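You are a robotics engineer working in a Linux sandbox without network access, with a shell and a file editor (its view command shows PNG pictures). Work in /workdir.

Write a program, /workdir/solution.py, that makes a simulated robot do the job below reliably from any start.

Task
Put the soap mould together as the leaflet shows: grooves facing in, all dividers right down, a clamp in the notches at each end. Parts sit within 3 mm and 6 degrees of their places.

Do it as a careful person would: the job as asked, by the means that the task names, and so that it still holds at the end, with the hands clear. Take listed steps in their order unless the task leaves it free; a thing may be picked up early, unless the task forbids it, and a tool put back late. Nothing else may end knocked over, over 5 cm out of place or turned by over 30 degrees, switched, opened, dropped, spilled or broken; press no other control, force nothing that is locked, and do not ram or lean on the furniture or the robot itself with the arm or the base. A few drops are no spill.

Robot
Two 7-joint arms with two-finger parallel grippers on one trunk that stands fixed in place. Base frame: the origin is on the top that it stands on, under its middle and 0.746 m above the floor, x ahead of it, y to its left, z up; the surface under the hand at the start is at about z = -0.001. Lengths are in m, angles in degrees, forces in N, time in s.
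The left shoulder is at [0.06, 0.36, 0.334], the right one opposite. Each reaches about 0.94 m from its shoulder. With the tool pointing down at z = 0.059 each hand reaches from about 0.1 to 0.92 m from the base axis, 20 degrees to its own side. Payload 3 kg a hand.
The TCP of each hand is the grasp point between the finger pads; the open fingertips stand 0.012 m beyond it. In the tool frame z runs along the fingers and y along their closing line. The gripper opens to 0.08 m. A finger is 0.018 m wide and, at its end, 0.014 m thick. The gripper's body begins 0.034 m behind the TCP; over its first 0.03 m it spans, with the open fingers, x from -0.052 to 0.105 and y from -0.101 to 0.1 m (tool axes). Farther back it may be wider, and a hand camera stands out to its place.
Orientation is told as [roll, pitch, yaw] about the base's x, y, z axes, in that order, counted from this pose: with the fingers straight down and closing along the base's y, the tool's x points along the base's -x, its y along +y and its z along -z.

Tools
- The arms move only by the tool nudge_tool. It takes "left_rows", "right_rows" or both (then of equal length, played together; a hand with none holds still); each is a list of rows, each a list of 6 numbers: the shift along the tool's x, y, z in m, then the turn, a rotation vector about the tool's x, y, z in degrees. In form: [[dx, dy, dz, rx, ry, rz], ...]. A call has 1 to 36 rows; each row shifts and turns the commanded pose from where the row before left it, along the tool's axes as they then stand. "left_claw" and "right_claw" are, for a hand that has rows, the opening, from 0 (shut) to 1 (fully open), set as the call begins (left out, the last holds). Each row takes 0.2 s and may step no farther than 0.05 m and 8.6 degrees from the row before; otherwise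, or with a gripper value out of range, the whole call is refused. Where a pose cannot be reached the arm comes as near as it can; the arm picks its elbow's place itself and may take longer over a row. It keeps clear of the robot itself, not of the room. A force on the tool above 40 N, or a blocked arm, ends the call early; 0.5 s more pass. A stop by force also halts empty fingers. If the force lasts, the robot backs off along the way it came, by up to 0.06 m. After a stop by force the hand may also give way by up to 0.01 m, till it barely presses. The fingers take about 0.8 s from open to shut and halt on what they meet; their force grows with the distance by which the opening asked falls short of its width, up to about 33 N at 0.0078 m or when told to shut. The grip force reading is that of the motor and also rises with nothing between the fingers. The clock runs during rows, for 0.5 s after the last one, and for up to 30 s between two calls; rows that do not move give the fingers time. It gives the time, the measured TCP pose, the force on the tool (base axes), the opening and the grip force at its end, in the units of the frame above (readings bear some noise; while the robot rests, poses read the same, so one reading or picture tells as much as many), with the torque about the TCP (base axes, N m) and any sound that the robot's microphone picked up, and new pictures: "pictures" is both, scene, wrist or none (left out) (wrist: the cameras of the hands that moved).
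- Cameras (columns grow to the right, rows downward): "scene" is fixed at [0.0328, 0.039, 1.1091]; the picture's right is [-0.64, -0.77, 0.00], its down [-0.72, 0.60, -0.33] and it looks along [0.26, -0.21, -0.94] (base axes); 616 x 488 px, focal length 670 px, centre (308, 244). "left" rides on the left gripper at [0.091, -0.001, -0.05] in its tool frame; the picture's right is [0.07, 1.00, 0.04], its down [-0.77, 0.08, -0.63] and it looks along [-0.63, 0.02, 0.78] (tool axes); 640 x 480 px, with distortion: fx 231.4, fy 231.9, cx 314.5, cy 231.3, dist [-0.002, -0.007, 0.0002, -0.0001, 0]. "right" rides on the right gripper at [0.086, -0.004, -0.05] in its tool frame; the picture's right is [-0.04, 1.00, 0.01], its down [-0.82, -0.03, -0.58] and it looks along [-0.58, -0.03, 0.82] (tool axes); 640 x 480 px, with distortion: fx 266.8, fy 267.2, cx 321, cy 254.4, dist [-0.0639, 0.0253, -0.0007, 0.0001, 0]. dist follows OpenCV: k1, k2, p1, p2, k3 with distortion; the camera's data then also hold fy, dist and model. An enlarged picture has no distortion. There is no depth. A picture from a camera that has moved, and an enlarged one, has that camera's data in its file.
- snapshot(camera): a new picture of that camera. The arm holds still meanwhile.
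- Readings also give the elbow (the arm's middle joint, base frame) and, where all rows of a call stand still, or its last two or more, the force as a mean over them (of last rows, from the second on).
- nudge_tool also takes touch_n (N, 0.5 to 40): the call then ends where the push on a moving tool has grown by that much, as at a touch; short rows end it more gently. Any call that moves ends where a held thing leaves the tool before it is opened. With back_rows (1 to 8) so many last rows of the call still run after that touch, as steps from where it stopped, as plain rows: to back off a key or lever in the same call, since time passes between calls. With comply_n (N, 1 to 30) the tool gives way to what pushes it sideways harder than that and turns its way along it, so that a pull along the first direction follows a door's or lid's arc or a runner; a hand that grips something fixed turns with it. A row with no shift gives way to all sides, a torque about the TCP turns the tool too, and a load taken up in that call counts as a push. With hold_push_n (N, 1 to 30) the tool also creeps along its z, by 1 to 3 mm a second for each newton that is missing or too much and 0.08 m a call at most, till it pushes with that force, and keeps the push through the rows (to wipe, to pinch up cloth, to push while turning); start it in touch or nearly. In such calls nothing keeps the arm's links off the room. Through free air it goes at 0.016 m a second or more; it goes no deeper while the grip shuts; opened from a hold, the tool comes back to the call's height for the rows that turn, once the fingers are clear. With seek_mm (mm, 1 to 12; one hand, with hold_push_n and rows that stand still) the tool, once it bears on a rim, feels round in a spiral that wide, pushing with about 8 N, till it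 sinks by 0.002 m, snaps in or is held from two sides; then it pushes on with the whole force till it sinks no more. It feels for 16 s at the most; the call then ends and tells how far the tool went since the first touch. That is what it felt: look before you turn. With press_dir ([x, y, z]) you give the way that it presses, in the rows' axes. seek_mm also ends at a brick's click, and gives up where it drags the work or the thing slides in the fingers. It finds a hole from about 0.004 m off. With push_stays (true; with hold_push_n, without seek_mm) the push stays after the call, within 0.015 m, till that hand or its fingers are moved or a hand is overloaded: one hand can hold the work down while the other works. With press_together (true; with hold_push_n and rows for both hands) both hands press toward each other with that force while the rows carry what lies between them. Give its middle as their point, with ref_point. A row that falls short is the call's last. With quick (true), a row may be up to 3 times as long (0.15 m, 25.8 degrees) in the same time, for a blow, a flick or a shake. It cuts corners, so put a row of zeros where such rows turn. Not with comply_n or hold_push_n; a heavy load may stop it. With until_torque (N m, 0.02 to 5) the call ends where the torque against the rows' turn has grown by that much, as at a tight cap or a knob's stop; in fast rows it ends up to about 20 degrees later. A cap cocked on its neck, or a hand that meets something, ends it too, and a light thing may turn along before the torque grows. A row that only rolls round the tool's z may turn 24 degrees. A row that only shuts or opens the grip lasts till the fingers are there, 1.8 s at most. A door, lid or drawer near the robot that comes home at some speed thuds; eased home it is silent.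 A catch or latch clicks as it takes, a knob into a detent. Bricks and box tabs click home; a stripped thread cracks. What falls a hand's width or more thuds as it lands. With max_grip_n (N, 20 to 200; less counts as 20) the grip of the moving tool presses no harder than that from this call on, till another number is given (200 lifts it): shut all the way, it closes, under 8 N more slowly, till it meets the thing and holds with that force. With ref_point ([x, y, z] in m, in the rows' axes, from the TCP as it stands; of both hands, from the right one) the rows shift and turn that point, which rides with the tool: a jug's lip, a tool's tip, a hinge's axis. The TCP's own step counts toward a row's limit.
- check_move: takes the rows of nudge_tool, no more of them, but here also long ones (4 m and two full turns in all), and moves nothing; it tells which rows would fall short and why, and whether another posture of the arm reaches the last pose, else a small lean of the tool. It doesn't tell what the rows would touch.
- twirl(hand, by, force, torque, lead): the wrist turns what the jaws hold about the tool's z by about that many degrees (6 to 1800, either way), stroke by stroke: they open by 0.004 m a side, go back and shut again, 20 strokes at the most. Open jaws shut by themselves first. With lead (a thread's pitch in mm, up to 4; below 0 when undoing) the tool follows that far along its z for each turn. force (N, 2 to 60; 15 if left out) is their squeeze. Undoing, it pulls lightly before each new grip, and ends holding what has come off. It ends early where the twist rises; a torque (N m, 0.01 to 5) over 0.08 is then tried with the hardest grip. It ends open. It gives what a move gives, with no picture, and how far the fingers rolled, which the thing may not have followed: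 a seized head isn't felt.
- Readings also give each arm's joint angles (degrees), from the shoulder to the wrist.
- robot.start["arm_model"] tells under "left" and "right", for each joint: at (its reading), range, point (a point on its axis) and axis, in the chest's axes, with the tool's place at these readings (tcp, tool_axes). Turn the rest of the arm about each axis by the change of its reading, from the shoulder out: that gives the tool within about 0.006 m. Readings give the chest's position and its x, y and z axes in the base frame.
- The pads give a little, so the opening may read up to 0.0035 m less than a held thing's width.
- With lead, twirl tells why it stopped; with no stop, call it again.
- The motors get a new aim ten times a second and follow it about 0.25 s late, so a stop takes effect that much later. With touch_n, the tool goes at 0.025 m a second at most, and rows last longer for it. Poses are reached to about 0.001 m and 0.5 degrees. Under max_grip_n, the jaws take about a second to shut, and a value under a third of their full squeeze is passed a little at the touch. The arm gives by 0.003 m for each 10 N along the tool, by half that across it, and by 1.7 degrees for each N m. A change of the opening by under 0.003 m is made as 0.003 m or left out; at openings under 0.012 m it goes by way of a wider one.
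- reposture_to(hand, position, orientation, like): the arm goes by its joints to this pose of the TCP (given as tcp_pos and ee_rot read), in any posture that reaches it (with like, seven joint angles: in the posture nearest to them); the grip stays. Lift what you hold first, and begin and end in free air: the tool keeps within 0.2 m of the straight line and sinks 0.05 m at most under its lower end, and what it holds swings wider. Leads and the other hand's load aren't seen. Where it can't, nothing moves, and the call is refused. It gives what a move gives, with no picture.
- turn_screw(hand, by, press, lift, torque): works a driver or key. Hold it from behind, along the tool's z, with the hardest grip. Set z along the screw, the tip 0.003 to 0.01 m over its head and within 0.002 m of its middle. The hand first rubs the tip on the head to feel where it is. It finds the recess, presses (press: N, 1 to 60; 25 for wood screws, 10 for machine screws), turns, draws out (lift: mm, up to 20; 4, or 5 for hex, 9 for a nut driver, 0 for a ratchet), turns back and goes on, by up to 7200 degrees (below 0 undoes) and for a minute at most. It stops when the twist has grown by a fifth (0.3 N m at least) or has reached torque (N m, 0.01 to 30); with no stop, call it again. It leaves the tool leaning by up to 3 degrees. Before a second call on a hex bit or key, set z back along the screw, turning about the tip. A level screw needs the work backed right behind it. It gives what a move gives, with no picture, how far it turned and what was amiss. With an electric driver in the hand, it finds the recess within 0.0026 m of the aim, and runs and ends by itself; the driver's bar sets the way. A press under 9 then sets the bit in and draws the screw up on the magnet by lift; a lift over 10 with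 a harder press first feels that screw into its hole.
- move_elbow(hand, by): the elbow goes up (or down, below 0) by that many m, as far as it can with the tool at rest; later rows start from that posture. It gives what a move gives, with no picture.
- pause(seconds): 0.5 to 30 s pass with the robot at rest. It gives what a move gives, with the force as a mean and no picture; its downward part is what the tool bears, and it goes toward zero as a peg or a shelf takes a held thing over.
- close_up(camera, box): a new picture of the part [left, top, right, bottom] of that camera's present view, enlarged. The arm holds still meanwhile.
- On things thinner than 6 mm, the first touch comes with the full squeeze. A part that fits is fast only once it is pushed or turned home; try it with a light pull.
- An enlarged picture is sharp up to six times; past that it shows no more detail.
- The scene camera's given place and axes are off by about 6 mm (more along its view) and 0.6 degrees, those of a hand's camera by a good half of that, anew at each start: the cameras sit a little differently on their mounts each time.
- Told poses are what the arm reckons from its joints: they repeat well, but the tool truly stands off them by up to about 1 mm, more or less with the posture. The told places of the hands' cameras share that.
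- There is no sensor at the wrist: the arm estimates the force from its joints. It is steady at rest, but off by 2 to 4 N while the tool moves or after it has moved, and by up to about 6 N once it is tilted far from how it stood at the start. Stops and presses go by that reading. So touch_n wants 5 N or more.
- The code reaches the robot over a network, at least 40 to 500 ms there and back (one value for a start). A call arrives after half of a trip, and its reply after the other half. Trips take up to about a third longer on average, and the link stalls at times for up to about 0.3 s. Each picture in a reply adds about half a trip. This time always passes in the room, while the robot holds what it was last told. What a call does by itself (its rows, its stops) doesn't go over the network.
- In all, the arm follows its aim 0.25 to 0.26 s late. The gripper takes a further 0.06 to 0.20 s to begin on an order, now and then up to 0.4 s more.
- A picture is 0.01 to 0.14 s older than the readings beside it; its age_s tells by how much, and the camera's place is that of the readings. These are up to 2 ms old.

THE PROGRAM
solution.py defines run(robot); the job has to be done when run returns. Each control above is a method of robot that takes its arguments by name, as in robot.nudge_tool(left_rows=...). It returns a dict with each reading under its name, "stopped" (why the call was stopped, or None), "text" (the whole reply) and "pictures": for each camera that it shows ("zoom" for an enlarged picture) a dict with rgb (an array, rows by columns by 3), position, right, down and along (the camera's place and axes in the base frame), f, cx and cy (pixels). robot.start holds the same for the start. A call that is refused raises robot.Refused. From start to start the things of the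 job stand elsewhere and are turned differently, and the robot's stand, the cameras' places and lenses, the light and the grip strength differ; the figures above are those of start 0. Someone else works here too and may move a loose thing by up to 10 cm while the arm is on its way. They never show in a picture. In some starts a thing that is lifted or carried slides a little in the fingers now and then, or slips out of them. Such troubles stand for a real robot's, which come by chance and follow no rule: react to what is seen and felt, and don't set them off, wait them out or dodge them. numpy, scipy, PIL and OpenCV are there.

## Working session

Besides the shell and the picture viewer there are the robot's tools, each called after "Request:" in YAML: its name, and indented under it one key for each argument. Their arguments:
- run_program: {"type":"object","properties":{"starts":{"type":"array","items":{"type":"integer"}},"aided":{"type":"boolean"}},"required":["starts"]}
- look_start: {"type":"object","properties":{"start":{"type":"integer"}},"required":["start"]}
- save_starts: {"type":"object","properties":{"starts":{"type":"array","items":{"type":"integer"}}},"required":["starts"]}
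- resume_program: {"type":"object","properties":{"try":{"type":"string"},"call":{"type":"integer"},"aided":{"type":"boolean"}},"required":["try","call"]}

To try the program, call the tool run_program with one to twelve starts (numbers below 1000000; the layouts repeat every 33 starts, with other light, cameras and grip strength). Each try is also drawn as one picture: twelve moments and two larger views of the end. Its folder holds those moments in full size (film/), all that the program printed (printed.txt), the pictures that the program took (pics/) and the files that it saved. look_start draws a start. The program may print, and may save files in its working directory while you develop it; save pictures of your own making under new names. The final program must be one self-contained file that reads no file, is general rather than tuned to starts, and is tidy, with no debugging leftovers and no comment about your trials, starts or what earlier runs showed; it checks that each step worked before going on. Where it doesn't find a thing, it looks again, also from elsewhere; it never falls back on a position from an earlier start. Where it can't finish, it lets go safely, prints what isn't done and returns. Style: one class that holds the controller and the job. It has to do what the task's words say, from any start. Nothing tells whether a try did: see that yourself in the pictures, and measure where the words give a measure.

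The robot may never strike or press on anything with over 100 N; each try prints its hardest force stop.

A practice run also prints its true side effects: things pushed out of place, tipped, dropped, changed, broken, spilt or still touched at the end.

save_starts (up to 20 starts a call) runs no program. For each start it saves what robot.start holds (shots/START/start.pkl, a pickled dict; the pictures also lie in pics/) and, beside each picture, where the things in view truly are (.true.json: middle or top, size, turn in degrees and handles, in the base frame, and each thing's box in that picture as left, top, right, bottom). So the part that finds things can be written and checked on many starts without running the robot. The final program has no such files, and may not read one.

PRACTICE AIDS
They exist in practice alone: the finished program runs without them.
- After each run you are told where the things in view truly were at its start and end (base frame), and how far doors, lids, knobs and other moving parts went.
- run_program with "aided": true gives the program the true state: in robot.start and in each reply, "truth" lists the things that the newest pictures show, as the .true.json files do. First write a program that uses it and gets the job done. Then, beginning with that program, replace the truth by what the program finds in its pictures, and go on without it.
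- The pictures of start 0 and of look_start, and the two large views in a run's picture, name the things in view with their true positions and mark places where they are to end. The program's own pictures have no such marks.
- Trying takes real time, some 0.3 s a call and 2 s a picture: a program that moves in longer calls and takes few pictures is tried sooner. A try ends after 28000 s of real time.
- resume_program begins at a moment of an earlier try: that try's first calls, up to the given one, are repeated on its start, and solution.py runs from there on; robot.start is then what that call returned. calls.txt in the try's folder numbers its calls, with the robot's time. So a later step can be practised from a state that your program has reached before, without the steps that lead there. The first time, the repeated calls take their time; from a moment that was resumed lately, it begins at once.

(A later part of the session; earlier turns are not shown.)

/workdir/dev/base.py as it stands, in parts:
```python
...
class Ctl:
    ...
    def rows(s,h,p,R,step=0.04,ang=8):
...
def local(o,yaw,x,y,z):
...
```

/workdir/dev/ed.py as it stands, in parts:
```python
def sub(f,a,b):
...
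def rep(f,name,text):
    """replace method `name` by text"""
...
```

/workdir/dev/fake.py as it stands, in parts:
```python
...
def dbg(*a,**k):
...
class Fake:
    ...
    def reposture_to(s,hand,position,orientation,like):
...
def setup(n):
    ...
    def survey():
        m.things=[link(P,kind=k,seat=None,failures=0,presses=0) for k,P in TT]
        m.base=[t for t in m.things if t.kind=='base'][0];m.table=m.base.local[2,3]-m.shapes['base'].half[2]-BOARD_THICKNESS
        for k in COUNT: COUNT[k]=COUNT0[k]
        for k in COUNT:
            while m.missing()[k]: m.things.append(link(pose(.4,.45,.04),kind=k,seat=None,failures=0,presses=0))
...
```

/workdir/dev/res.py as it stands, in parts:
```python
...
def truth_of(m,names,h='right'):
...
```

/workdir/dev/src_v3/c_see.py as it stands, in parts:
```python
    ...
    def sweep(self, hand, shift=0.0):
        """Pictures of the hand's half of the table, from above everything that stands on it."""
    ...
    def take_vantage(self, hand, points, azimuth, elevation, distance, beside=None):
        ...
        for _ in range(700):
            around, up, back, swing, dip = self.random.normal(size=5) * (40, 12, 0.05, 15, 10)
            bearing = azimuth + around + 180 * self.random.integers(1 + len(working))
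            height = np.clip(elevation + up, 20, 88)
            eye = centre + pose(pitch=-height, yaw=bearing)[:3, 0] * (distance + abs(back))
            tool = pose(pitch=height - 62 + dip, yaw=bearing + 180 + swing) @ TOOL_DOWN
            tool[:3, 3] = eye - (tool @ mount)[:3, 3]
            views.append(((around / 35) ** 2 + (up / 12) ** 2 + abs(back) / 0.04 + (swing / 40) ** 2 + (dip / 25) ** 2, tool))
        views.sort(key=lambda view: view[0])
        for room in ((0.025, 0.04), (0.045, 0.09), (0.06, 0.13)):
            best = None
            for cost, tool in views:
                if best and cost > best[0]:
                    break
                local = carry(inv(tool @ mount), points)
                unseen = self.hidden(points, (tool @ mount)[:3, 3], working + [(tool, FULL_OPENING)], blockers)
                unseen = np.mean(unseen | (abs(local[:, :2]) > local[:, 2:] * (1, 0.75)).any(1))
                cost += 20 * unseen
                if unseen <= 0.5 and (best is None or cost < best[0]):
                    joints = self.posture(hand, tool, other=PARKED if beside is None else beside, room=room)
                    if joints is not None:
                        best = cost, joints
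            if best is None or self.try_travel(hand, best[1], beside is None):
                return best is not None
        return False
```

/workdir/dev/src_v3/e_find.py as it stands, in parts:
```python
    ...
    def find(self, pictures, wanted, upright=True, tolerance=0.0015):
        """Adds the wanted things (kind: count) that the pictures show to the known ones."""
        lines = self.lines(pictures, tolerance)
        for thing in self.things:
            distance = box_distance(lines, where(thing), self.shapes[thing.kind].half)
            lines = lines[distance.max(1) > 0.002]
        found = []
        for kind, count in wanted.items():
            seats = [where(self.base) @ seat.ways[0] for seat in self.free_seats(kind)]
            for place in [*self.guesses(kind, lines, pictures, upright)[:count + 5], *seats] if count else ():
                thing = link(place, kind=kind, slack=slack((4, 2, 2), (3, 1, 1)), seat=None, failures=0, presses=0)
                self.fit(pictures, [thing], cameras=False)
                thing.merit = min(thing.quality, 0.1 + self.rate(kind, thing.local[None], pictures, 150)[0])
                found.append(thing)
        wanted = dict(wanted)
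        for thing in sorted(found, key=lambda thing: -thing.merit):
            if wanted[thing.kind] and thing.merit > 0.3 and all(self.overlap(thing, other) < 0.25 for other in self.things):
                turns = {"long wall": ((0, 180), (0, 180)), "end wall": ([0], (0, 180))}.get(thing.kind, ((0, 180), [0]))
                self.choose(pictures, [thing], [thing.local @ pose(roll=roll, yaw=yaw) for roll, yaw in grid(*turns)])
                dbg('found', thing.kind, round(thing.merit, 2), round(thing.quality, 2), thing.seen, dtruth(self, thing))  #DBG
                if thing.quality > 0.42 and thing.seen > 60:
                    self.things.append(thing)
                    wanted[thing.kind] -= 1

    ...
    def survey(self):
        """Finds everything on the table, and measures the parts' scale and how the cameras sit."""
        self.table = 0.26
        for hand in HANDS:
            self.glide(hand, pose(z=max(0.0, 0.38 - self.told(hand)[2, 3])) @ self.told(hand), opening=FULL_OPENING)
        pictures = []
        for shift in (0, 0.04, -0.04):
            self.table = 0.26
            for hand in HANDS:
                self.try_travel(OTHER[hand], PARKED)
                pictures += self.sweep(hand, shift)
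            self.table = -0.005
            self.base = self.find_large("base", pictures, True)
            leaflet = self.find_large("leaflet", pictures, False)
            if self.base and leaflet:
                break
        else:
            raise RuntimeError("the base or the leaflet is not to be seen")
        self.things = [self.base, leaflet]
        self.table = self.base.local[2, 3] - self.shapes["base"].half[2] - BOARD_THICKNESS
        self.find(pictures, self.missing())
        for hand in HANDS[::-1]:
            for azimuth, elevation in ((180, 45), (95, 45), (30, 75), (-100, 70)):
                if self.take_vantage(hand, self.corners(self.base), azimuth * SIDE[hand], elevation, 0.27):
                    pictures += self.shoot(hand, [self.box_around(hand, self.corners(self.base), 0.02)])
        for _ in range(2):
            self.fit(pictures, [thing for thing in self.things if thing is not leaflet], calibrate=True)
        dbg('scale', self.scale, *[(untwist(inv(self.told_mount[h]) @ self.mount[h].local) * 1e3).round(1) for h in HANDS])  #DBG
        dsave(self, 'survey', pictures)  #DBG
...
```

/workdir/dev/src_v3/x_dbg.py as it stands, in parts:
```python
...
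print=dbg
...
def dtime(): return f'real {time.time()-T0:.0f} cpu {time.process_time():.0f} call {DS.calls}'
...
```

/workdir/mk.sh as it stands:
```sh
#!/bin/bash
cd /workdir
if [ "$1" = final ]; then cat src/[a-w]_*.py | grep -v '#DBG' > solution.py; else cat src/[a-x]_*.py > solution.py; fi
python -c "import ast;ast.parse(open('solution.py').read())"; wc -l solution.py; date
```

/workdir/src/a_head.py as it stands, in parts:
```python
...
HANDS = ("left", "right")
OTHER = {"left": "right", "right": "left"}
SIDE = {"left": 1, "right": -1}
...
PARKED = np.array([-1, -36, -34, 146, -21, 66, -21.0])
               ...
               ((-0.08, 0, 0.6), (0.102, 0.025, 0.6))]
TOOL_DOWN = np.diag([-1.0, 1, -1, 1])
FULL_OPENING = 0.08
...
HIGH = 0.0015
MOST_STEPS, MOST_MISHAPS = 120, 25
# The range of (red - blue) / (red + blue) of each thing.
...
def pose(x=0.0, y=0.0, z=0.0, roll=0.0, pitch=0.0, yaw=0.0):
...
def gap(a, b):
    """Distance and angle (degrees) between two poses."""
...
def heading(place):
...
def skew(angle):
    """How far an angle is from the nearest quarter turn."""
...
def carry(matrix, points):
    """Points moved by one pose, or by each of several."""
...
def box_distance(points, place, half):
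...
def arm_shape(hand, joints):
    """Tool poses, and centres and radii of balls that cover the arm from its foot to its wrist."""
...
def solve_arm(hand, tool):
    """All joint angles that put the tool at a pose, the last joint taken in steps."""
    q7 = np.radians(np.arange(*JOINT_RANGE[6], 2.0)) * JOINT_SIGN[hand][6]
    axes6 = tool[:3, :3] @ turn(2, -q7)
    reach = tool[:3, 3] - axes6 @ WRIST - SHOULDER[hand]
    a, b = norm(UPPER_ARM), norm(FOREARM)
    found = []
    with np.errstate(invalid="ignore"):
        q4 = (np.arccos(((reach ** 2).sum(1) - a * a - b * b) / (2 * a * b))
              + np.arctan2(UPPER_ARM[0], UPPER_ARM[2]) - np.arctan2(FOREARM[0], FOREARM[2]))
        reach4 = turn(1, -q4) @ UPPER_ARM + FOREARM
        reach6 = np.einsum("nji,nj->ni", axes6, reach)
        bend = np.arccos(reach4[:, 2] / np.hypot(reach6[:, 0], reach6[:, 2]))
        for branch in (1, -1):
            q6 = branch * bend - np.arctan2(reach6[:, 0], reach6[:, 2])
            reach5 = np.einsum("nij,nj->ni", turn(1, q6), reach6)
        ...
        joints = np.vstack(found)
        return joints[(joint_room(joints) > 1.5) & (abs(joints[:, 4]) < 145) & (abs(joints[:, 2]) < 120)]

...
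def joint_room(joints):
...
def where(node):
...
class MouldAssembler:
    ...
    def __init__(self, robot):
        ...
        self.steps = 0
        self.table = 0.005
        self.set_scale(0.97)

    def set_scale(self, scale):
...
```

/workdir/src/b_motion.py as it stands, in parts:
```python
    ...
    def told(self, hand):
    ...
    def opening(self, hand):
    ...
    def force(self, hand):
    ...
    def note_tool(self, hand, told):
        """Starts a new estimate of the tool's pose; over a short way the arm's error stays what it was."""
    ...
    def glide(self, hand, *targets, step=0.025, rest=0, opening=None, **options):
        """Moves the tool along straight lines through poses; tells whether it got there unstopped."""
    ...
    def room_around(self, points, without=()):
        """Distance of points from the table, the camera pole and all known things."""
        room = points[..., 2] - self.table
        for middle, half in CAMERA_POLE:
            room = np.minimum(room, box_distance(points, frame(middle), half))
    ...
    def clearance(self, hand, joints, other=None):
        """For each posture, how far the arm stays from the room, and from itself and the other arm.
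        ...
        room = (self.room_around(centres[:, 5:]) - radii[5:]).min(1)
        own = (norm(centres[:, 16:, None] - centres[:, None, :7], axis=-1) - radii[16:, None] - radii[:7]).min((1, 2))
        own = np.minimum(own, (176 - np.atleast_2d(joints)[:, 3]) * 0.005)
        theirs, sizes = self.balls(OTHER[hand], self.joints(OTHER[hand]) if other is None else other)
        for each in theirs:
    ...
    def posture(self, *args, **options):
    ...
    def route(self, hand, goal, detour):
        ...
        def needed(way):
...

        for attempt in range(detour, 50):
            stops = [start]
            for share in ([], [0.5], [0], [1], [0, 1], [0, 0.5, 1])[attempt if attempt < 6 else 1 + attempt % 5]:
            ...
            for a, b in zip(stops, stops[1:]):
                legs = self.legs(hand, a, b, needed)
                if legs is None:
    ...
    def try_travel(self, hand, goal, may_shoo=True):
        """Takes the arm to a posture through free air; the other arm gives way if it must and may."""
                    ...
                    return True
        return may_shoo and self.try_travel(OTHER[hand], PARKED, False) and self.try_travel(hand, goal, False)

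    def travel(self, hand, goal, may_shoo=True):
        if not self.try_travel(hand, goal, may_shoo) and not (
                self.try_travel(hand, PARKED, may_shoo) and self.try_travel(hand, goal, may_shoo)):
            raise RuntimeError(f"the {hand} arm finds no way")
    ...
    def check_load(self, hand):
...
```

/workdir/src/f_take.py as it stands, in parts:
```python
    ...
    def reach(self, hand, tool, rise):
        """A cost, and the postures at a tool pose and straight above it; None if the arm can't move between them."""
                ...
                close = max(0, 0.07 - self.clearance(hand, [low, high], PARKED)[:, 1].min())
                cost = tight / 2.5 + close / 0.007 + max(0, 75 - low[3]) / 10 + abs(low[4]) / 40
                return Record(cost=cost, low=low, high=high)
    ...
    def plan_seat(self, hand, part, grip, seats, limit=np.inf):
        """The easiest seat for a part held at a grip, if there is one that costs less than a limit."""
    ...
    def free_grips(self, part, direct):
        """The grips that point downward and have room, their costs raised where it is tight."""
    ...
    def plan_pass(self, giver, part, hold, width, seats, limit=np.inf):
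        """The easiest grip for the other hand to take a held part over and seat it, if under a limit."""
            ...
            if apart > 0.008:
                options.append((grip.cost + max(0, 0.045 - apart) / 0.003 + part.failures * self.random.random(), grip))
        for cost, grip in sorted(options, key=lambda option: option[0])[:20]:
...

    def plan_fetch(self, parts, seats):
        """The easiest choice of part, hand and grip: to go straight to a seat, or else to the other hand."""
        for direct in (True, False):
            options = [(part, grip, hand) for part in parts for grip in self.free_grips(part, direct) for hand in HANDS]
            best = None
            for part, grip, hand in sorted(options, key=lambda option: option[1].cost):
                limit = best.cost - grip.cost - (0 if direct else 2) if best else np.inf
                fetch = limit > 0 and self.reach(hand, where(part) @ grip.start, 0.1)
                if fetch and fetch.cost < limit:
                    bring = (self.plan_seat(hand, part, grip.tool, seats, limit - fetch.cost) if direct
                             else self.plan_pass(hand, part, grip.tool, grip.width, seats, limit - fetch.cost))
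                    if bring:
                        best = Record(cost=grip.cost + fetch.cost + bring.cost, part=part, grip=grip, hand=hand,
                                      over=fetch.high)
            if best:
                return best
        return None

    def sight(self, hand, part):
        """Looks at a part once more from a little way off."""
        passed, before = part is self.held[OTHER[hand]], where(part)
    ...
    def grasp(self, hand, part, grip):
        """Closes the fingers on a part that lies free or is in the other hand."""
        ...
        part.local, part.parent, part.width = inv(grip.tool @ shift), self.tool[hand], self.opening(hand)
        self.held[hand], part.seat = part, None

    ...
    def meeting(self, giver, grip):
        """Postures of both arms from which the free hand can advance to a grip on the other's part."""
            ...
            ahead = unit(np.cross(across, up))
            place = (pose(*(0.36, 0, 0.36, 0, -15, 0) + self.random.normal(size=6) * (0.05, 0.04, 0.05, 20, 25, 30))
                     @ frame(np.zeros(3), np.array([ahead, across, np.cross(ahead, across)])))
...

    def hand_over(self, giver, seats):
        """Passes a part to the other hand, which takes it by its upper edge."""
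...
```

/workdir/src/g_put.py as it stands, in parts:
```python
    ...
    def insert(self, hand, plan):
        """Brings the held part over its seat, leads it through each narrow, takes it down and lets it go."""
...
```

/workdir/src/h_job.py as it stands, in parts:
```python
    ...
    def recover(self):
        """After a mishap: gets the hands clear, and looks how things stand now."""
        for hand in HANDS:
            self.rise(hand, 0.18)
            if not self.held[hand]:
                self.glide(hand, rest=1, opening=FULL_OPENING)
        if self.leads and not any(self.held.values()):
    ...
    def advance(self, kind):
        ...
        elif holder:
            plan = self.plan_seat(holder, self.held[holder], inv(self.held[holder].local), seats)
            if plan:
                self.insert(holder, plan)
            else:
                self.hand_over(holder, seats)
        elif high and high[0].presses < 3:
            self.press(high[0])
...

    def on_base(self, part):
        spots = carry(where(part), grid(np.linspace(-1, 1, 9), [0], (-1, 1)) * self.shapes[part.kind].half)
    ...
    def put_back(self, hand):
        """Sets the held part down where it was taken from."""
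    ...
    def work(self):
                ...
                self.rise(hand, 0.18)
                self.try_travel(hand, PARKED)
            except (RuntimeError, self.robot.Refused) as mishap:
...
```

```bash
cd /workdir && export OPENBLAS_NUM_THREADS=1 && cat > /tmp/e2.py <<'EOF'
import sys; sys.path.insert(0,'/workdir/dev')
from ed import *
sub('a_head.py','''TOOL_DOWN = np.diag''','''# The arms keep to the table, which ends this far behind the leaflet.
TABLE_END = 0.19
TOOL_DOWN = np.diag''')
sub('a_head.py','''        self.table = 0.005
''','''        self.table = 0.005
        self.bench = pose(0.55)
''')
sub('b_motion.py','''        """Distance of points from the table, the camera pole and all known things."""
        room = points[..., 2] - self.table
''','''        """Distance of points from the table, its far end, the camera pole and all known things."""
        room = np.minimum(points[..., 2] - self.table, TABLE_END - carry(inv(self.bench), points)[..., 0])
''')
sub('b_motion.py','''        own = (norm(centres[:, 16:, None] - centres[:, None, :7], axis=-1) - radii[16:, None] - radii[:7]).min((1, 2))
        own = np.minimum(own, (176 - np.atleast_2d(joints)[:, 3]) * 0.005)
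''','''        own = np.minimum(*[(norm(centres[:, far:, None] - centres[:, None, :near], axis=-1)
                            - radii[far:, None] - radii[:near]).min((1, 2)) for far, near in ((10, 6), (16, 7))])
''')
rep('b_motion.py','legs','''
    def overhang(self, hand, joints):
        """How far postures take a held part beyond the middle of the table, where it would be safe to fall."""
        places = arm_shape(hand, joints)[0][:, :3, 3]
        return box_distance(places, self.bench @ pose(-0.22), (0.2, 0.42, 0.42)).max(initial=0) if self.held[hand] else 0

    def legs(self, hand, start, goal, is_free):
        """The straight way between two postures in legs that the arm accepts, or None if it isn't free."""
        way = np.linspace(start, goal, int(abs(goal - start)[:4].sum() / 3 + abs(goal - start)[4:].sum() / 8) + 3)
        if not is_free(way):
            return None
        track = arm_shape(hand, way)[0][:, :3, 3]
        stray = norm(track - np.linspace(track[0], track[-1], len(track)), axis=1).max()
        sink = min(track[0, 2], track[-1, 2]) - track[:, 2].min()
        count = int(np.ceil(np.sqrt(max(stray / 0.12, sink / 0.025, 0.5))))
        return list(np.linspace(start, goal, count + 1)[1:])
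''')
sub('b_motion.py','''        for attempt in range(detour, 50):
''','''        def is_free(way):
            return (self.overhang(hand, way) < self.overhang(hand, [start, goal]) + 0.03 + 0.002 * attempt
                    and (self.clearance(hand, way) >= needed(way)).all())

        for attempt in range(detour, 50):
''')
sub('b_motion.py','self.legs(hand, a, b, needed)','self.legs(hand, a, b, is_free)')
rep('b_motion.py','follow','''
    def follow(self, hand, way, halvings=3):
        """Takes the arm through postures and tells whether it arrived.

        A leg that is refused is halved, and at last taken by rows.
        """
        for joints in way:
            (tool,), (centres,), _ = arm_shape(hand, joints)
            angles = Rotation.from_matrix((tool @ TOOL_DOWN)[:3, :3]).as_euler("xyz", degrees=True)
            try:
                self.reading = self.robot.reposture_to(hand=hand, position=tool[:3, 3].tolist(),
                                                       orientation=angles.tolist(), like=joints.tolist())
                self.note_tool(hand, self.told(hand))
                self.check_load(hand)
            except self.robot.Refused:
                if halvings:
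                    self.follow(hand, [(self.joints(hand) + joints) / 2, joints], halvings - 1)
                else:
                    self.glide(hand, tool)
            if self.reading["stopped"]:
                raise RuntimeError(f"the {hand} arm has met something")
            distance, angle = gap(self.told(hand), tool)
            if distance > 0.01 or angle > 5 or abs(arm_shape(hand, self.joints(hand))[1] - centres).max() > 0.08:
                return False
        return True

    def resting(self, hand):
        """A posture out of the other arm's way; a held part stays over the table."""
        for yaw in (0, 45, -45, 90, -90) if self.held[hand] else ():
            joints = self.posture(hand, self.bench @ pose(-0.16, 0.38 * SIDE[hand], self.table + 0.24, yaw=yaw) @ TOOL_DOWN,
                                  room=(0.03, 0.05))
            if joints is not None:
                return joints
        return PARKED
''')
sub('b_motion.py','''        return may_shoo and self.try_travel(OTHER[hand], PARKED, False) and self.try_travel(hand, goal, False)
''','''        return may_shoo and self.retire(OTHER[hand], False) and self.try_travel(hand, goal, False)

    def retire(self, hand, may_shoo=True):
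        return self.try_travel(hand, self.resting(hand), may_shoo)
''')
sub('b_motion.py','self.try_travel(hand, PARKED, may_shoo) and','self.retire(hand, may_shoo) and')
sub('c_see.py','''        views.sort(key=lambda view: view[0])
''','''        views.sort(key=lambda view: view[0])
        other = self.resting(OTHER[hand]) if beside is None else beside
''')
sub('c_see.py','other=PARKED if beside is None else beside, room','other=other, room')
sub('e_find.py','self.try_travel(OTHER[hand], PARKED)','self.retire(OTHER[hand])')
sub('h_job.py','self.try_travel(hand, PARKED)','self.retire(hand)')
sub('e_find.py','''        self.things = [self.base, leaflet]
''','''        self.things = [self.base, leaflet]
        self.bench = pose(*leaflet.local[:2, 3], yaw=skew(heading(leaflet.local)))
''')
sub('h_job.py','''        for hand in HANDS:
            pictures += self.sweep(hand, self.random.uniform(-0.04, 0.06))
''','''        for hand in HANDS:
            if not self.held[hand]:
                pictures += self.sweep(hand, self.random.uniform(-0.04, 0.06))
''')
EOF
python /tmp/e2.py; sed -i 's/        for k in COUNT: COUNT\[k\]=COUNT0\[k\]/        L=[t for t in m.things if t.kind=="leaflet"][0];m.bench=pose(*L.local[:2,3],yaw=skew(heading(L.local)));m.note_racks()/' dev/fake.py
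grep -h "^found" runs/02[3-6]*/dbg.txt | awk '{for(i=1;i<=NF;i++) if($i ~ /^err|^\[/){print $(i-2); break}}' | sort -n | awk '{printf "%.2f\n", int($1*20)/20}' | uniq -c | tr '\n' ' '; grep -h "^found" runs/02[3-6]*/dbg.txt | awk '{for(i=1;i<=NF;i++) if($i ~ /^err|^\[/){if($(i-2)>0.41 && $(i-2)<0.6) print; break}}' | cut -c1-100
(python dev/fake.py $(seq 0 16) > /tmp/f1.txt 2>&1 & python dev/fake.py $(seq 17 32) > /tmp/f2.txt 2>&1; wait); cat /tmp/f1.txt /tmp/f2.txt | sed -E 's/ w[0-9]+ / /g; s/ w[0-9]+ / /g' | cut -c1-260
```

```text
      2 0.25      11 0.30      11 0.35       7 0.40       5 0.45       5 0.55      10 0.60      27 0.65      57 0.70      36 0.75       3 0.80       2 0.90 found clamp 0.52 0.55 624.0 err[-0.2 -0.1 1.7 | -6.2 -1.4 -179.6]
found cross divider 0.42 0.45 191.5 err[-119.1 -124.9 -7.2 | -7.6 7.1 -88.7]
found long wall 0.43 0.43 68.5 err[298.0 252.6 -284.6 | -23.5 -9.5 43.2]
found clamp 0.49 0.49 149.5 err[-0.3 4.9 -5.3 | -0.6 3.5 179.4]
found clamp 0.55 0.55 638.0 err[2.3 -0.2 1.0 | -0.1 -3.7 0.4]
found clamp 0.56 0.58 550.0 err[-1.6 3.4 0.4 | 0.1 0.1 0.5]
found clamp 0.58 0.59 501.5 err[-0.5 2.4 -1.9 | 2.7 0.3 0.1]
found cross divider 0.47 0.49 151.0 err[-197.4 -11.7 -12.3 | -10.0 12.7 -100.5]
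found clamp 0.58 0.58 298.5 err[0.3 1.7 -1.2 | -83.8 8.6 -9.6]
found end wall 0.36 0.42 120.0 err[113.7 -93.0 -82.2 | 4.9 179.7 0.8]
found end wall 0.34 0.42 143.0 err[49.4 -80.1 -10.8 | 128.0 54.3 19.5]
found end wall 0.49 0.49 225.0 err[-14.1 -71.8 -31.8 | 138.2 -4.9 -1.6]
found end wall 0.46 0.47 122.5 err[52.9 -80.3 -16.1 | 127.5 53.1 14.8]
Still running in the background as job /tmp/bash_jobs.1000/b25840b5fb96 (pid 6627).
```

```bash
cd /workdir && cat /tmp/f1.txt /tmp/f2.txt | sed -E 's/ w[0-9]+ / /g; s/ w[0-9]+ / /g; s/ [a-z]{2}:[lr][0-7]\.[0-9]//g' | cut -c1-200
```

```text
0 45s ew:l8.1 cc:r10.0 cc:r11.9 
1 37s lw:l8.3 cc:l8.2 
2 29s 
3 28s cc:l8.1 
4 38s cc:r8.9 cc:r16.2 
5 34s HANDOVER 
6 66s lw:r8.9 lw:l27.1 SHORT w32! cc:l11.5 Mishap: the left arm finds no way

7 30s ew:l9.2 
8 51s cc:r8.1 cc:r13.4 
9 47s ew:l8.1 ew:l11.3 w31! cd:r8.1 cc:r8.1 cc:r11.0 
10 29s lw:r9.7 
11 41s lw:r10.9 cc:l8.0 
12 49s lw:r8.7 lw:r10.9 cc:r12.7 Mishap: the right arm finds no way

13 48s ew:r12.9 cd:r8.9 cc:r11.5 cc:r14.2 
14 28s lw:r9.6 
15 40s 
16 38s cc:r9.5 
17 24s 
18 42s ew:l8.1 ew:l9.9 cd:l8.4 cd:r9.4 cc:r9.5 
19 33s cc:r10.8 
20 36s 
21 43s lw:r8.9 cc:l8.5 cc:l10.8 Mishap: the left arm finds no way

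22 39s ew:r8.8 cc:l8.1 cc:r12.1 
23 41s 
24 35s 
25 30s 
26 28s 
27 34s lw:l17.2 
28 42s cc:r10.8 
29 41s lw:r9.0 cc:l9.3 
30 36s lw:r11.8 w33!! 
31 18s Mishap: the right arm finds no way
Mishap: the right arm finds no way
Not done: long wall, end wall, long divider, cross divider, clamp

32 27s 
```

```bash
cd /workdir && export OPENBLAS_NUM_THREADS=1 && sed -i 's/if thing.quality > 0.42 and thing.seen > 60:/if thing.quality > 0.5 and thing.seen > 60:/' src/e_find.py && cat > /tmp/t9.py <<'EOF'
import sys
N=sys.argv[1:];sys.argv=['x']
__name__='x'
exec(open('dev/fake.py').read())
class Stop(Exception): pass
for n in N:
    m,r=setup(int(n));tr=m.travel
    def travel(hand,goal,ms=True):
        s=m.joints(hand).copy()
        try: tr(hand,goal,ms)
        except RuntimeError:
            W=np.linspace(s,goal,12);print(n,hand,m.held[hand] and m.held[hand].kind,s.round(),m.joints(hand).round(),goal.round(),m.joints(OTHER[hand]).round())
            print((m.clearance(hand,W).T*1e3).round(),[round(m.overhang(hand,w)*1e3) for w in W],arm_shape(hand,W)[0][[0,-1],:3,3],m.bench[:2,3]);
            pickle.dump(({k:v for k,v in vars(m).items() if not callable(v) and k not in('robot','lens','shapes')},hand,s,goal),open(f'/tmp/way{n}.pkl','wb'));raise Stop
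    m.travel=travel
    try: m.work()
    except Stop: pass
EOF
(python /tmp/t9.py 31 21 > /tmp/f1.txt 2>&1 & python /tmp/t9.py 6 12 > /tmp/f2.txt 2>&1; wait); cat /tmp/f1.txt /tmp/f2.txt
```

```text
31 right None [ -1. -36. -34. 146. -21.  66. -21.] [ -1. -36. -34. 146. -21.  66. -21.] [-149.  -71. -111.   72.  -65.   77.    3.] [ -1. -36. -34. 146. -21.  66. -21.]
[[268. 238. 207. 176. 125.  61.   7. -55. -72.  19. 103.  76.]
 [131. 148. 164. 179. 194. 208. 221. 233. 182.   9. -88.  57.]] [0, 0, 0, 0, 0, 0, 0, 0, 0, 0, 0, 0] [[ 0.36 -0.6   0.34]
 [ 0.3   0.34  0.15]] [0.54 0.08]
21 left None [  66.  -30.  -24.  172.  -48.   29. -105.] [ -1. -36. -34. 146. -21.  66. -21.] [-150.  -78. -104.   74.  -75.   80.   15.] [ -1. -36. -34. 146. -21.  66. -21.]
[[108. 138. 186. 287. 238. 186. 113.  22. -62. -48.  68.  97.]
 [ 44.  73. 102. 130. 152. 174. 194. 212. 229. 154. -71.  39.]] [0, 0, 0, 0, 0, 0, 0, 0, 0, 0, 0, 0] [[ 0.29  0.12  0.19]
 [ 0.28 -0.34  0.13]] [0.54 0.09]
6 left long wall [  68.   86. -103.  171.   70.  120.  -12.] [  68.   86. -103.  171.   70.  120.  -12.] [ -15.  -51.   89.  152. -123.  -26.   19.] [ -1. -36. -34. 146. -21.  66. -21.]
[[ 67.  59.  61.  32. -15. -48. -15.  -8. -10.  34.  20.   5.]
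 [ 41. -26. -54. -27. -22.  -2.  70.  93.  77.  71.  73.  84.]] [0, 0, 13, 23, 0, 0, 0, 0, 0, 0, 0, 0] [[0.23 0.45 0.16]
 [0.18 0.06 0.13]] [0.51 0.09]
12 right None [ 73.  21.  -2. 119.  -6.  59. -13.] [ 73.  21.  -2. 119.  -6.  59. -13.] [-147.  -73. -111.   72.  -69.   66. -169.] [ -37.   91.   92.  127.  -69.  107. -125.]
[[ 67.  26. -23.  29. 253. 236. 196. 105.   1. -75.  73.  88.]
 [ 40. -69. 156. 226. 231. 237. 243. 248. 254. 230. -74. -57.]] [0, 0, 0, 0, 0, 0, 0, 0, 0, 0, 0, 0] [[0.24 0.12 0.13]
 [0.28 0.38 0.14]] [0.53 0.09]
```

```bash
cd /workdir && cat > /tmp/e3.py <<'EOF'
import sys; sys.path.insert(0,'/workdir/dev')
from ed import *
sub('a_head.py','''        return joints[(joint_room(joints) > 1.5) & (abs(joints[:, 4]) < 145) & (abs(joints[:, 2]) < 120)]''',
'''        twists = abs(joints[:, ::2].T)
        return joints[(joint_room(joints) > 1.5) & (twists[0] + twists[1] < 185) & (twists[1] < 120) & (twists[2] < 145)]''')
sub('a_head.py','''MOST_STEPS, MOST''','''# What passing a part to the other hand adds to the cost of a plan.
PASS_COST = 8
MOST_STEPS, MOST''')
sub('f_take.py','max(0, 75 - low[3]) / 10 + abs(low[4]) / 40','max(0, 75 - low[3]) / 10 + abs(low[4]) / 40 + (low[2] / 70) ** 2')
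sub('f_take.py','''                options.append((grip.cost + max(0, 0.045 - apart) / 0.003 + part.failures * self.random.random(), grip))''',
'''                cost = PASS_COST + grip.cost + max(0, 0.045 - apart) / 0.003 + part.failures * self.random.random()
                options.append((cost, grip))''')
rep('f_take.py','plan_fetch','''
    def plan_fetch(self, parts, seats):
        """The easiest choice of part, hand and grip: to go straight to a seat, or by way of the other hand."""
        best = None
        for direct in (True, False):
            options = [(part, grip, hand) for part in parts for grip in self.free_grips(part, direct) for hand in HANDS]
            for part, grip, hand in sorted(options, key=lambda option: option[1].cost):
                limit = best.cost - grip.cost - (0 if direct else 2) if best else np.inf
                least = 0 if direct else PASS_COST
                fetch = limit > least and self.reach(hand, where(part) @ grip.start, 0.1)
                if fetch and limit - fetch.cost > least:
                    bring = (self.plan_seat(hand, part, grip.tool, seats, limit - fetch.cost) if direct
                             else self.plan_pass(hand, part, grip.tool, grip.width, seats, limit - fetch.cost))
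                    if bring:
                        best = Record(cost=grip.cost + fetch.cost + bring.cost, part=part, grip=grip, hand=hand,
                                      over=fetch.high)
            if best and best.cost < 2 * PASS_COST:
                break
        return best
''')
rep('f_take.py','hand_over','''
    def hand_over(self, giver, seats, limit):
        """Passes a part to the other hand if that costs less than a limit; tells whether it did."""
        part, taker = self.held[giver], OTHER[giver]
        plan = self.plan_pass(giver, part, inv(part.local), part.width, seats, limit)
        postures = plan and self.meeting(giver, plan.grip.tool)
        if postures:
            dbg('HANDOVER', part.kind, giver, np.round(postures).tolist(), dtime())  #DBG
            self.travel(giver, postures[0])
            self.travel(taker, postures[1], False)
            self.grasp(taker, part, plan.grip)
        return bool(postures)
''')
sub('f_take.py','self.held[hand], part.seat = part, None','self.held[hand], part.seat, part.trials = part, None, 0')
sub('f_take.py','(0.36, 0, 0.36, 0, -15, 0)','(0.34, 0, 0.3, 0, -15, 0)')
sub('h_job.py','''            plan = self.plan_seat(holder, self.held[holder], inv(self.held[holder].local), seats)
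            if plan:
                self.insert(holder, plan)
            else:
                self.hand_over(holder, seats)
''','''            self.deliver(holder, seats)
''')
sub('h_job.py','''    def on_base(self, part):''','''    def deliver(self, hand, seats):
        """Puts the held part in; where that is hard or keeps failing, passes it on, or sets it down to grip it anew."""
        part = self.held[hand]
        part.trials += 1
        plan = part.trials <= 3 and self.plan_seat(hand, part, inv(part.local), seats)
        if part.trials <= 5 and self.hand_over(hand, seats, plan.cost if plan else np.inf):
            return
        if not plan:
            self.put_back(hand)
            raise RuntimeError(f"the {part.kind} can't be brought to its place as it was held")
        self.insert(hand, plan)

    def on_base(self, part):''')
EOF
python /tmp/e3.py; export OPENBLAS_NUM_THREADS=1; (python dev/fake.py $(seq 0 16) > /tmp/f1.txt 2>&1 & python dev/fake.py $(seq 17 32) > /tmp/f2.txt 2>&1 &) ; grep -B3 -A9 -m1 Mishap runs/026_start73/dbg.txt | cut -c1-170; grep -A8 "no hand" runs/026_start73/dbg.txt | cut -c1-150;  grep -B4 "missed" runs/026_start73/dbg.txt | cut -c1-150; python dev/hist.py 026_start73 'cross divider'; python dev/hist.py 026_start73 'mould clamp'; grep -B3 -A3 PRESS runs/026_start74/dbg.txt | cut -c1-150;  grep -h -B7 "^SEAT" runs/026_start69/dbg.txt runs/026_start76/dbg.txt | grep DOWN | uniq -c -w9 | awk '$1>2'
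```

```text
SEAT True [[-0.9, 0.8, -0.1], [-0.9, 0.4, 0.2]]
FETCH cross divider left 0.9 clock 627.4 real 883 cpu 67 call 379
grasp 49 left cross divider 0.02 48.5 [-0.0 0.0 0.0 | 0.0 -0.0 0.0]
Mishap: the cross divider is not where it was
    real 887 cpu 67 call 382
!! REFUSED reposture_to it found no way there; nothing moved
    right [-109.0, 70.0, 134.0, 139.0, -35.0, 102.0, 77.0] -> [-91.0, 91.0, 104.0, 167.0, -68.0, 91.0, 109.0] other [-1.0, -36.0, -34.0, 146.0, -21.0, 66.0, -21.0] [ 0.29
update 50 6 base:66/302 long w:72/212 long w:76/212 cross :14/276 long d:75/81 end wa:81/142 cross :96/5 clamp:74/96 clamp:63/271
  choose cross divider [21, 10]
found cross divider 0.47 0.49 151.0 err[-197.4 -11.7 -12.3 | -10.0 12.7 -100.5]
update 51 6 base:65/394 end wa:82/158 long w:76/510 long w:75/480 long d:75/295 end wa:85/165 cross :87/174 cross :88/174 clamp:51/0
Mishap: no hand can take a cross divider
    real 943 cpu 73 call 426
Mishap: no hand can take a cross divider
    real 943 cpu 73 call 426
update 52 6 base:55/126 long w:69/65 long w:76/56 long d:63/24 end wa:67/44 cross :84/1 clamp:71/90 clamp:59/188 cross :23/284
  choose cross divider [54, 41]
found cross divider 0.75 0.75 154.0 err[-1.1 -0.1 -0.6 | -0.6 -126.5 127.1]
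update 53 6 base:68/415 end wa:81/149 long w:76/510 long w:74/470 long d:79/296 end wa:85/156 cross :84/164 cross :87/159 cross :81/38
FETCH cross divider left 11.2 clock 795.1 real 990 cpu 80 call 458
grasp 54 left cross divider 0.93 49.0 [0.1 0.3 0.3 | -0.5 -0.2 -0.0]
  grip [-50.3 -10.6 0.0 | 90.0 0.0 0.0] 0 short [-0.3 -0.0 1.7 | -0.2 0.1 0.1]
FETCH clamp right 4.3 clock 987.8 real 1249 cpu 92 call 572
grasp 70 right clamp 0.73 42.0 [0.8 0.1 -0.3 | -1.1 -0.2 0.1]
  grip [-39.6 0.0 18.9 | 0.0 -10.0 0.0] 0 short [0.0 -0.6 0.3 | 0.0 -0.3 0.1]
  width 0.0 0.0151 34.1 [0.5, 1.9, -1.2]
Mishap: the fingers missed the clamp
d001_survey 138.8 [0.348, -0.256, 0.026] 8.0 8
d001_survey 138.8 [0.348, -0.297, 0.026] 11.0 6
d001_survey 138.8 [0.354, -0.331, 0.026] 11.0 6
d006_m 203.4 [0.348, -0.256, 0.025] 8.0 9
d010_m 253.6 [0.348, -0.256, 0.025] 9.0 10
d013_m 269.9 [0.348, -0.257, 0.025] 9.0 11
d013_m 269.9 [0.354, -0.331, 0.026] 11.0 7
d014_m 279.3 [0.35, -0.264, 0.014] 11.0 90
d014_m 279.3 [0.348, -0.297, 0.026] 11.0 7
d024_m 385.4 [0.354, -0.33, 0.026] 11.0 7
d030_m 462.7 [0.354, -0.33, 0.026] 11.0 8
d030_m 462.7 [0.348, -0.297, 0.026] 11.0 8
d042_m 588.2 [0.349, -0.263, 0.014] 11.0 90
d001_survey 138.8 [0.367, -0.376, 0.014] 93.0 0
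d001_survey 138.8 [0.41, -0.516, 0.004] 142.0 0
d071_update 1064.3 [0.37, -0.352, 0.009] -66.0 90
    right [-84.0, 61.0, 118.0, 159.0, -51.0, 65.0, -21.0] -> [-85.0, 54.0, 102.0, 167.0, -67.0, 51.0, -19.0] other [-1.0, -36.0, -34.0, 146.0, -21.0, 
update 74 6 base:49/321 long w:64/326 clamp:75/202 long w:63/373 end wa:74/178 end wa:69/176 long d:70/294 cross :80/176 cross :76/178 cross :78/177 c
  choose base [827, -410, -405, -440]
PRESS long wall left [0.0023 0.    ] real 1154 cpu 111 call 619
update 75 6 base:49/294 long w:63/354 clamp:70/191 long w:66/387 end wa:74/170 end wa:69/174 long d:76/296 cross :79/176 cross :80/188 cross :78/188 c
  choose base [825, -498, -93, -455]
update 76 6 base:49/327 long w:61/340 clamp:68/186 long w:67/357 end wa:73/152 end wa:71/149 long d:73/295 cross :79/184 cross :77/184 cross :79/174 c
     19 DOWN 0.0 [[-0.6, -0.1, 1.1], [-0.6, 0.3, 0.4]]
      3 DOWN 2.0 [[0.3, -0.4, 3.3], [0.3, 0.1, 2.9]]
```

```bash
cd /workdir && sed -n 572,584p runs/026_start73/calls.txt | tr '\n' ';'; grep "   m " runs/026_start74/dbg.txt | head -6 | cut -c1-40; cat > dev/body.py <<'EOF'
def go(m):
    h='right';part=m.at_work[0];T=lambda:print(m.reading['clock'],m.told(h)[:3,3].round(3),m.opening(h),m.force(h),truth_of(m,['mould clamp'],h))
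    tool=where(part)@pose(-.0396,0,.0189,pitch=-10)@TOOL_DOWN
    T();m.glide(h,tool@pose(z=-.028),opening=.026,rest=3);T()
    m.glide(h,tool,step=.005,touch_n=7);T()
    m.glide(h,rest=1,opening=0);T()
EOF
python dev/res.py 'runs/026_start73/d070*' dev/body.py
```

```text
572 999.1 s close_up;573 1001.6 s nudge_tool;574 1003.7 s nudge_tool;575 1005.3 s nudge_tool;576 1006.8 s nudge_tool;577 1008.4 s nudge_tool;578 1009.5 s nudge_tool;579 1012.1 s nudge_tool;580 1013.9 s nudge_tool;581 1018.0 s reposture_to;582 1022.0 s reposture_to;583 1022.5 s close_up;584 1026.9 s reposture_to;   m 3 76 75 inhand [-0.8 -0.4 0.1 | -0.
   m 4 71 75 inhand [0.1 -0.0 -0.1 | -0.
   m 5 77 75 inhand [-0.1 0.0 0.1 | 0.1 
   m 6 78 74 inhand [-0.1 -0.0 0.0 | 0.0
   m 7 79 74 inhand [0.2 -0.0 -0.4 | -0.
   m 9 74 0 75 inhand [1.8 0.1 -0.4 | -0
1691 solution.py
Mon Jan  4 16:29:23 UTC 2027
```

Request:
resume_program:
  try: "026_start73"
  call: 572
  aided: true

```text
start 73: the program ran to its end; ended at 1010 s after 9 calls; force stops 0; side effects: sm clamp0 is still touched; picture: runs/029_start73/film.png
truly, at the start (base frame, m): soap mould base middle [0.321, -0.023, 0.011], turned -84.0 degrees; long wall middle [0.27, 0.272, 0.025], turned 101.0 degrees; end wall middle [0.328, -0.193, 0.021], turned -170.0 degrees; mould clamp middle [0.367, -0.376, 0.014], turned 93.0 degrees; long wall middle [0.224, 0.263, 0.025], turned -79.0 degrees; end wall middle [0.335, -0.23, 0.021], turned -169.0 degrees; mould clamp middle [0.41, -0.516, 0.004], turned 142.0 degrees; long divider middle [0.324, 0.272, 0.026], turned -79.0 degrees; cross divider middle [0.348, -0.256, 0.026], turned 8.0 degrees; cross divider middle [0.348, -0.297, 0.026], turned 11.0 degrees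; cross divider middle [0.354, -0.331, 0.026], turned 11.0 degrees; mould leaflet middle [0.563, -0.011, 0.123], turned -78.0 degrees; mould parts board middle [0.324, -0.016, 0.002], turned -79.0 degrees; carboy pump middle [0.952, 0.035, 0.253], slid to -0.0 (shut 0.0, open 0.03)
truly, at the end (base frame, m): soap mould base middle [0.32, -0.024, 0.011], turned -84.0 degrees; long wall middle [0.384, -0.018, 0.036], turned 96.0 degrees; end wall middle [0.311, 0.067, 0.04], turned -174.0 degrees; mould clamp middle [0.365, -0.376, 0.015], turned 93.0 degrees; long wall middle [0.257, -0.031, 0.036], turned -84.0 degrees; end wall middle [0.329, -0.116, 0.04], turned 6.0 degrees; mould clamp middle [0.458, -0.568, -0.002], turned -24.0 degrees; long divider middle [0.32, -0.025, 0.045], turned -84.0 degrees; cross divider middle [0.324, -0.069, 0.069], turned -175.0 degrees; cross divider middle [0.32, -0.024, 0.045], turned 6.0 degrees; cross divider middle [0.316, 0.02, 0.045], turned -174.0 degrees; mould parts board middle [0.323, -0.015, 0.002], turned -80.0 degrees; mould leaflet middle [0.563, -0.011, 0.123], turned -78.0 degrees
truly, parts that move: carboy pump slides from 0 (shut) to 30 (open) mm: -0 at the start, -0 to -0 on the way, -0 at the end
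```

```bash
cd /workdir && cat runs/029*/dbg.txt | cut -c1-220; cat /tmp/f1.txt /tmp/f2.txt | sed -E 's/ w[0-9]+ / /g; s/ w[0-9]+ / /g; s/ [a-z]{2}:[lr][0-9]\.[0-9]//g' | cut -c1-200 | tr '\n' ';'
```

```text
999.7 [ 0.405 -0.373  0.132] 0.0799 [-0.1  0.2 -1.5] [([365.0, -375.0, 14.0], 93.0, 0), ([458.0, -568.0, -2.0], -24.0, 90)]
1004.2 [ 0.409 -0.373  0.059] 0.0259 [ 0.1  2.1 -0.4] [([365.0, -375.0, 14.0], 93.0, 0), ([458.0, -568.0, -2.0], -24.0, 90)]
1007.1 [ 0.406 -0.374  0.032] 0.0259 [-0.7  0.1  0.7] [([365.0, -375.0, 14.0], 93.0, 0), ([458.0, -568.0, -2.0], -24.0, 90)]
1009.1 [ 0.406 -0.374  0.032] 0.0144 [0.1 1.  1. ] [([365.0, -376.0, 15.0], 93.0, 2), ([458.0, -568.0, -2.0], -24.0, 90)]
END real 905 cpu 1 call 9
0 41s cc:r10.0 cc:r11.9 ;1 32s ;2 27s ;3 26s ;4 37s cc:r16.3 SHORT SHORT       ;5 32s cc:r12.0 HANDOVER ;6 55s lw:l29.4 HANDOVER SHORT SHORT cc:l11.8 ;7 28s ;8 48s cc:r13.4 ;9 41s ew:l11.8 cc:r11.2 ;10 27s ;11 49s lw:l11.2 ;12 30s cc:r12.7 ;13 49s ew:r12.9 cc:r11.5 cc:r14.4 ;14 24s ;15 26s ;16 36s w34!! ;17 24s ;18 49s w36!!! ew:l10.1 ;19 31s cc:r10.8 ;20 32s ;21 32s ;22 34s cc:r12.4 ;23 33s ;24 27s ;25 25s w38!!! ;26 30s Mishap: the left arm finds no way;;27 27s lw:l17.2 ;28 34s cc:r11.0 Mishap: the left arm finds no way;;29 32s w37!!! ;30 44s lw:r11.9 Mishap: the left arm finds no way;;31 44s lw:r10.0 ;32 27s ;
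```

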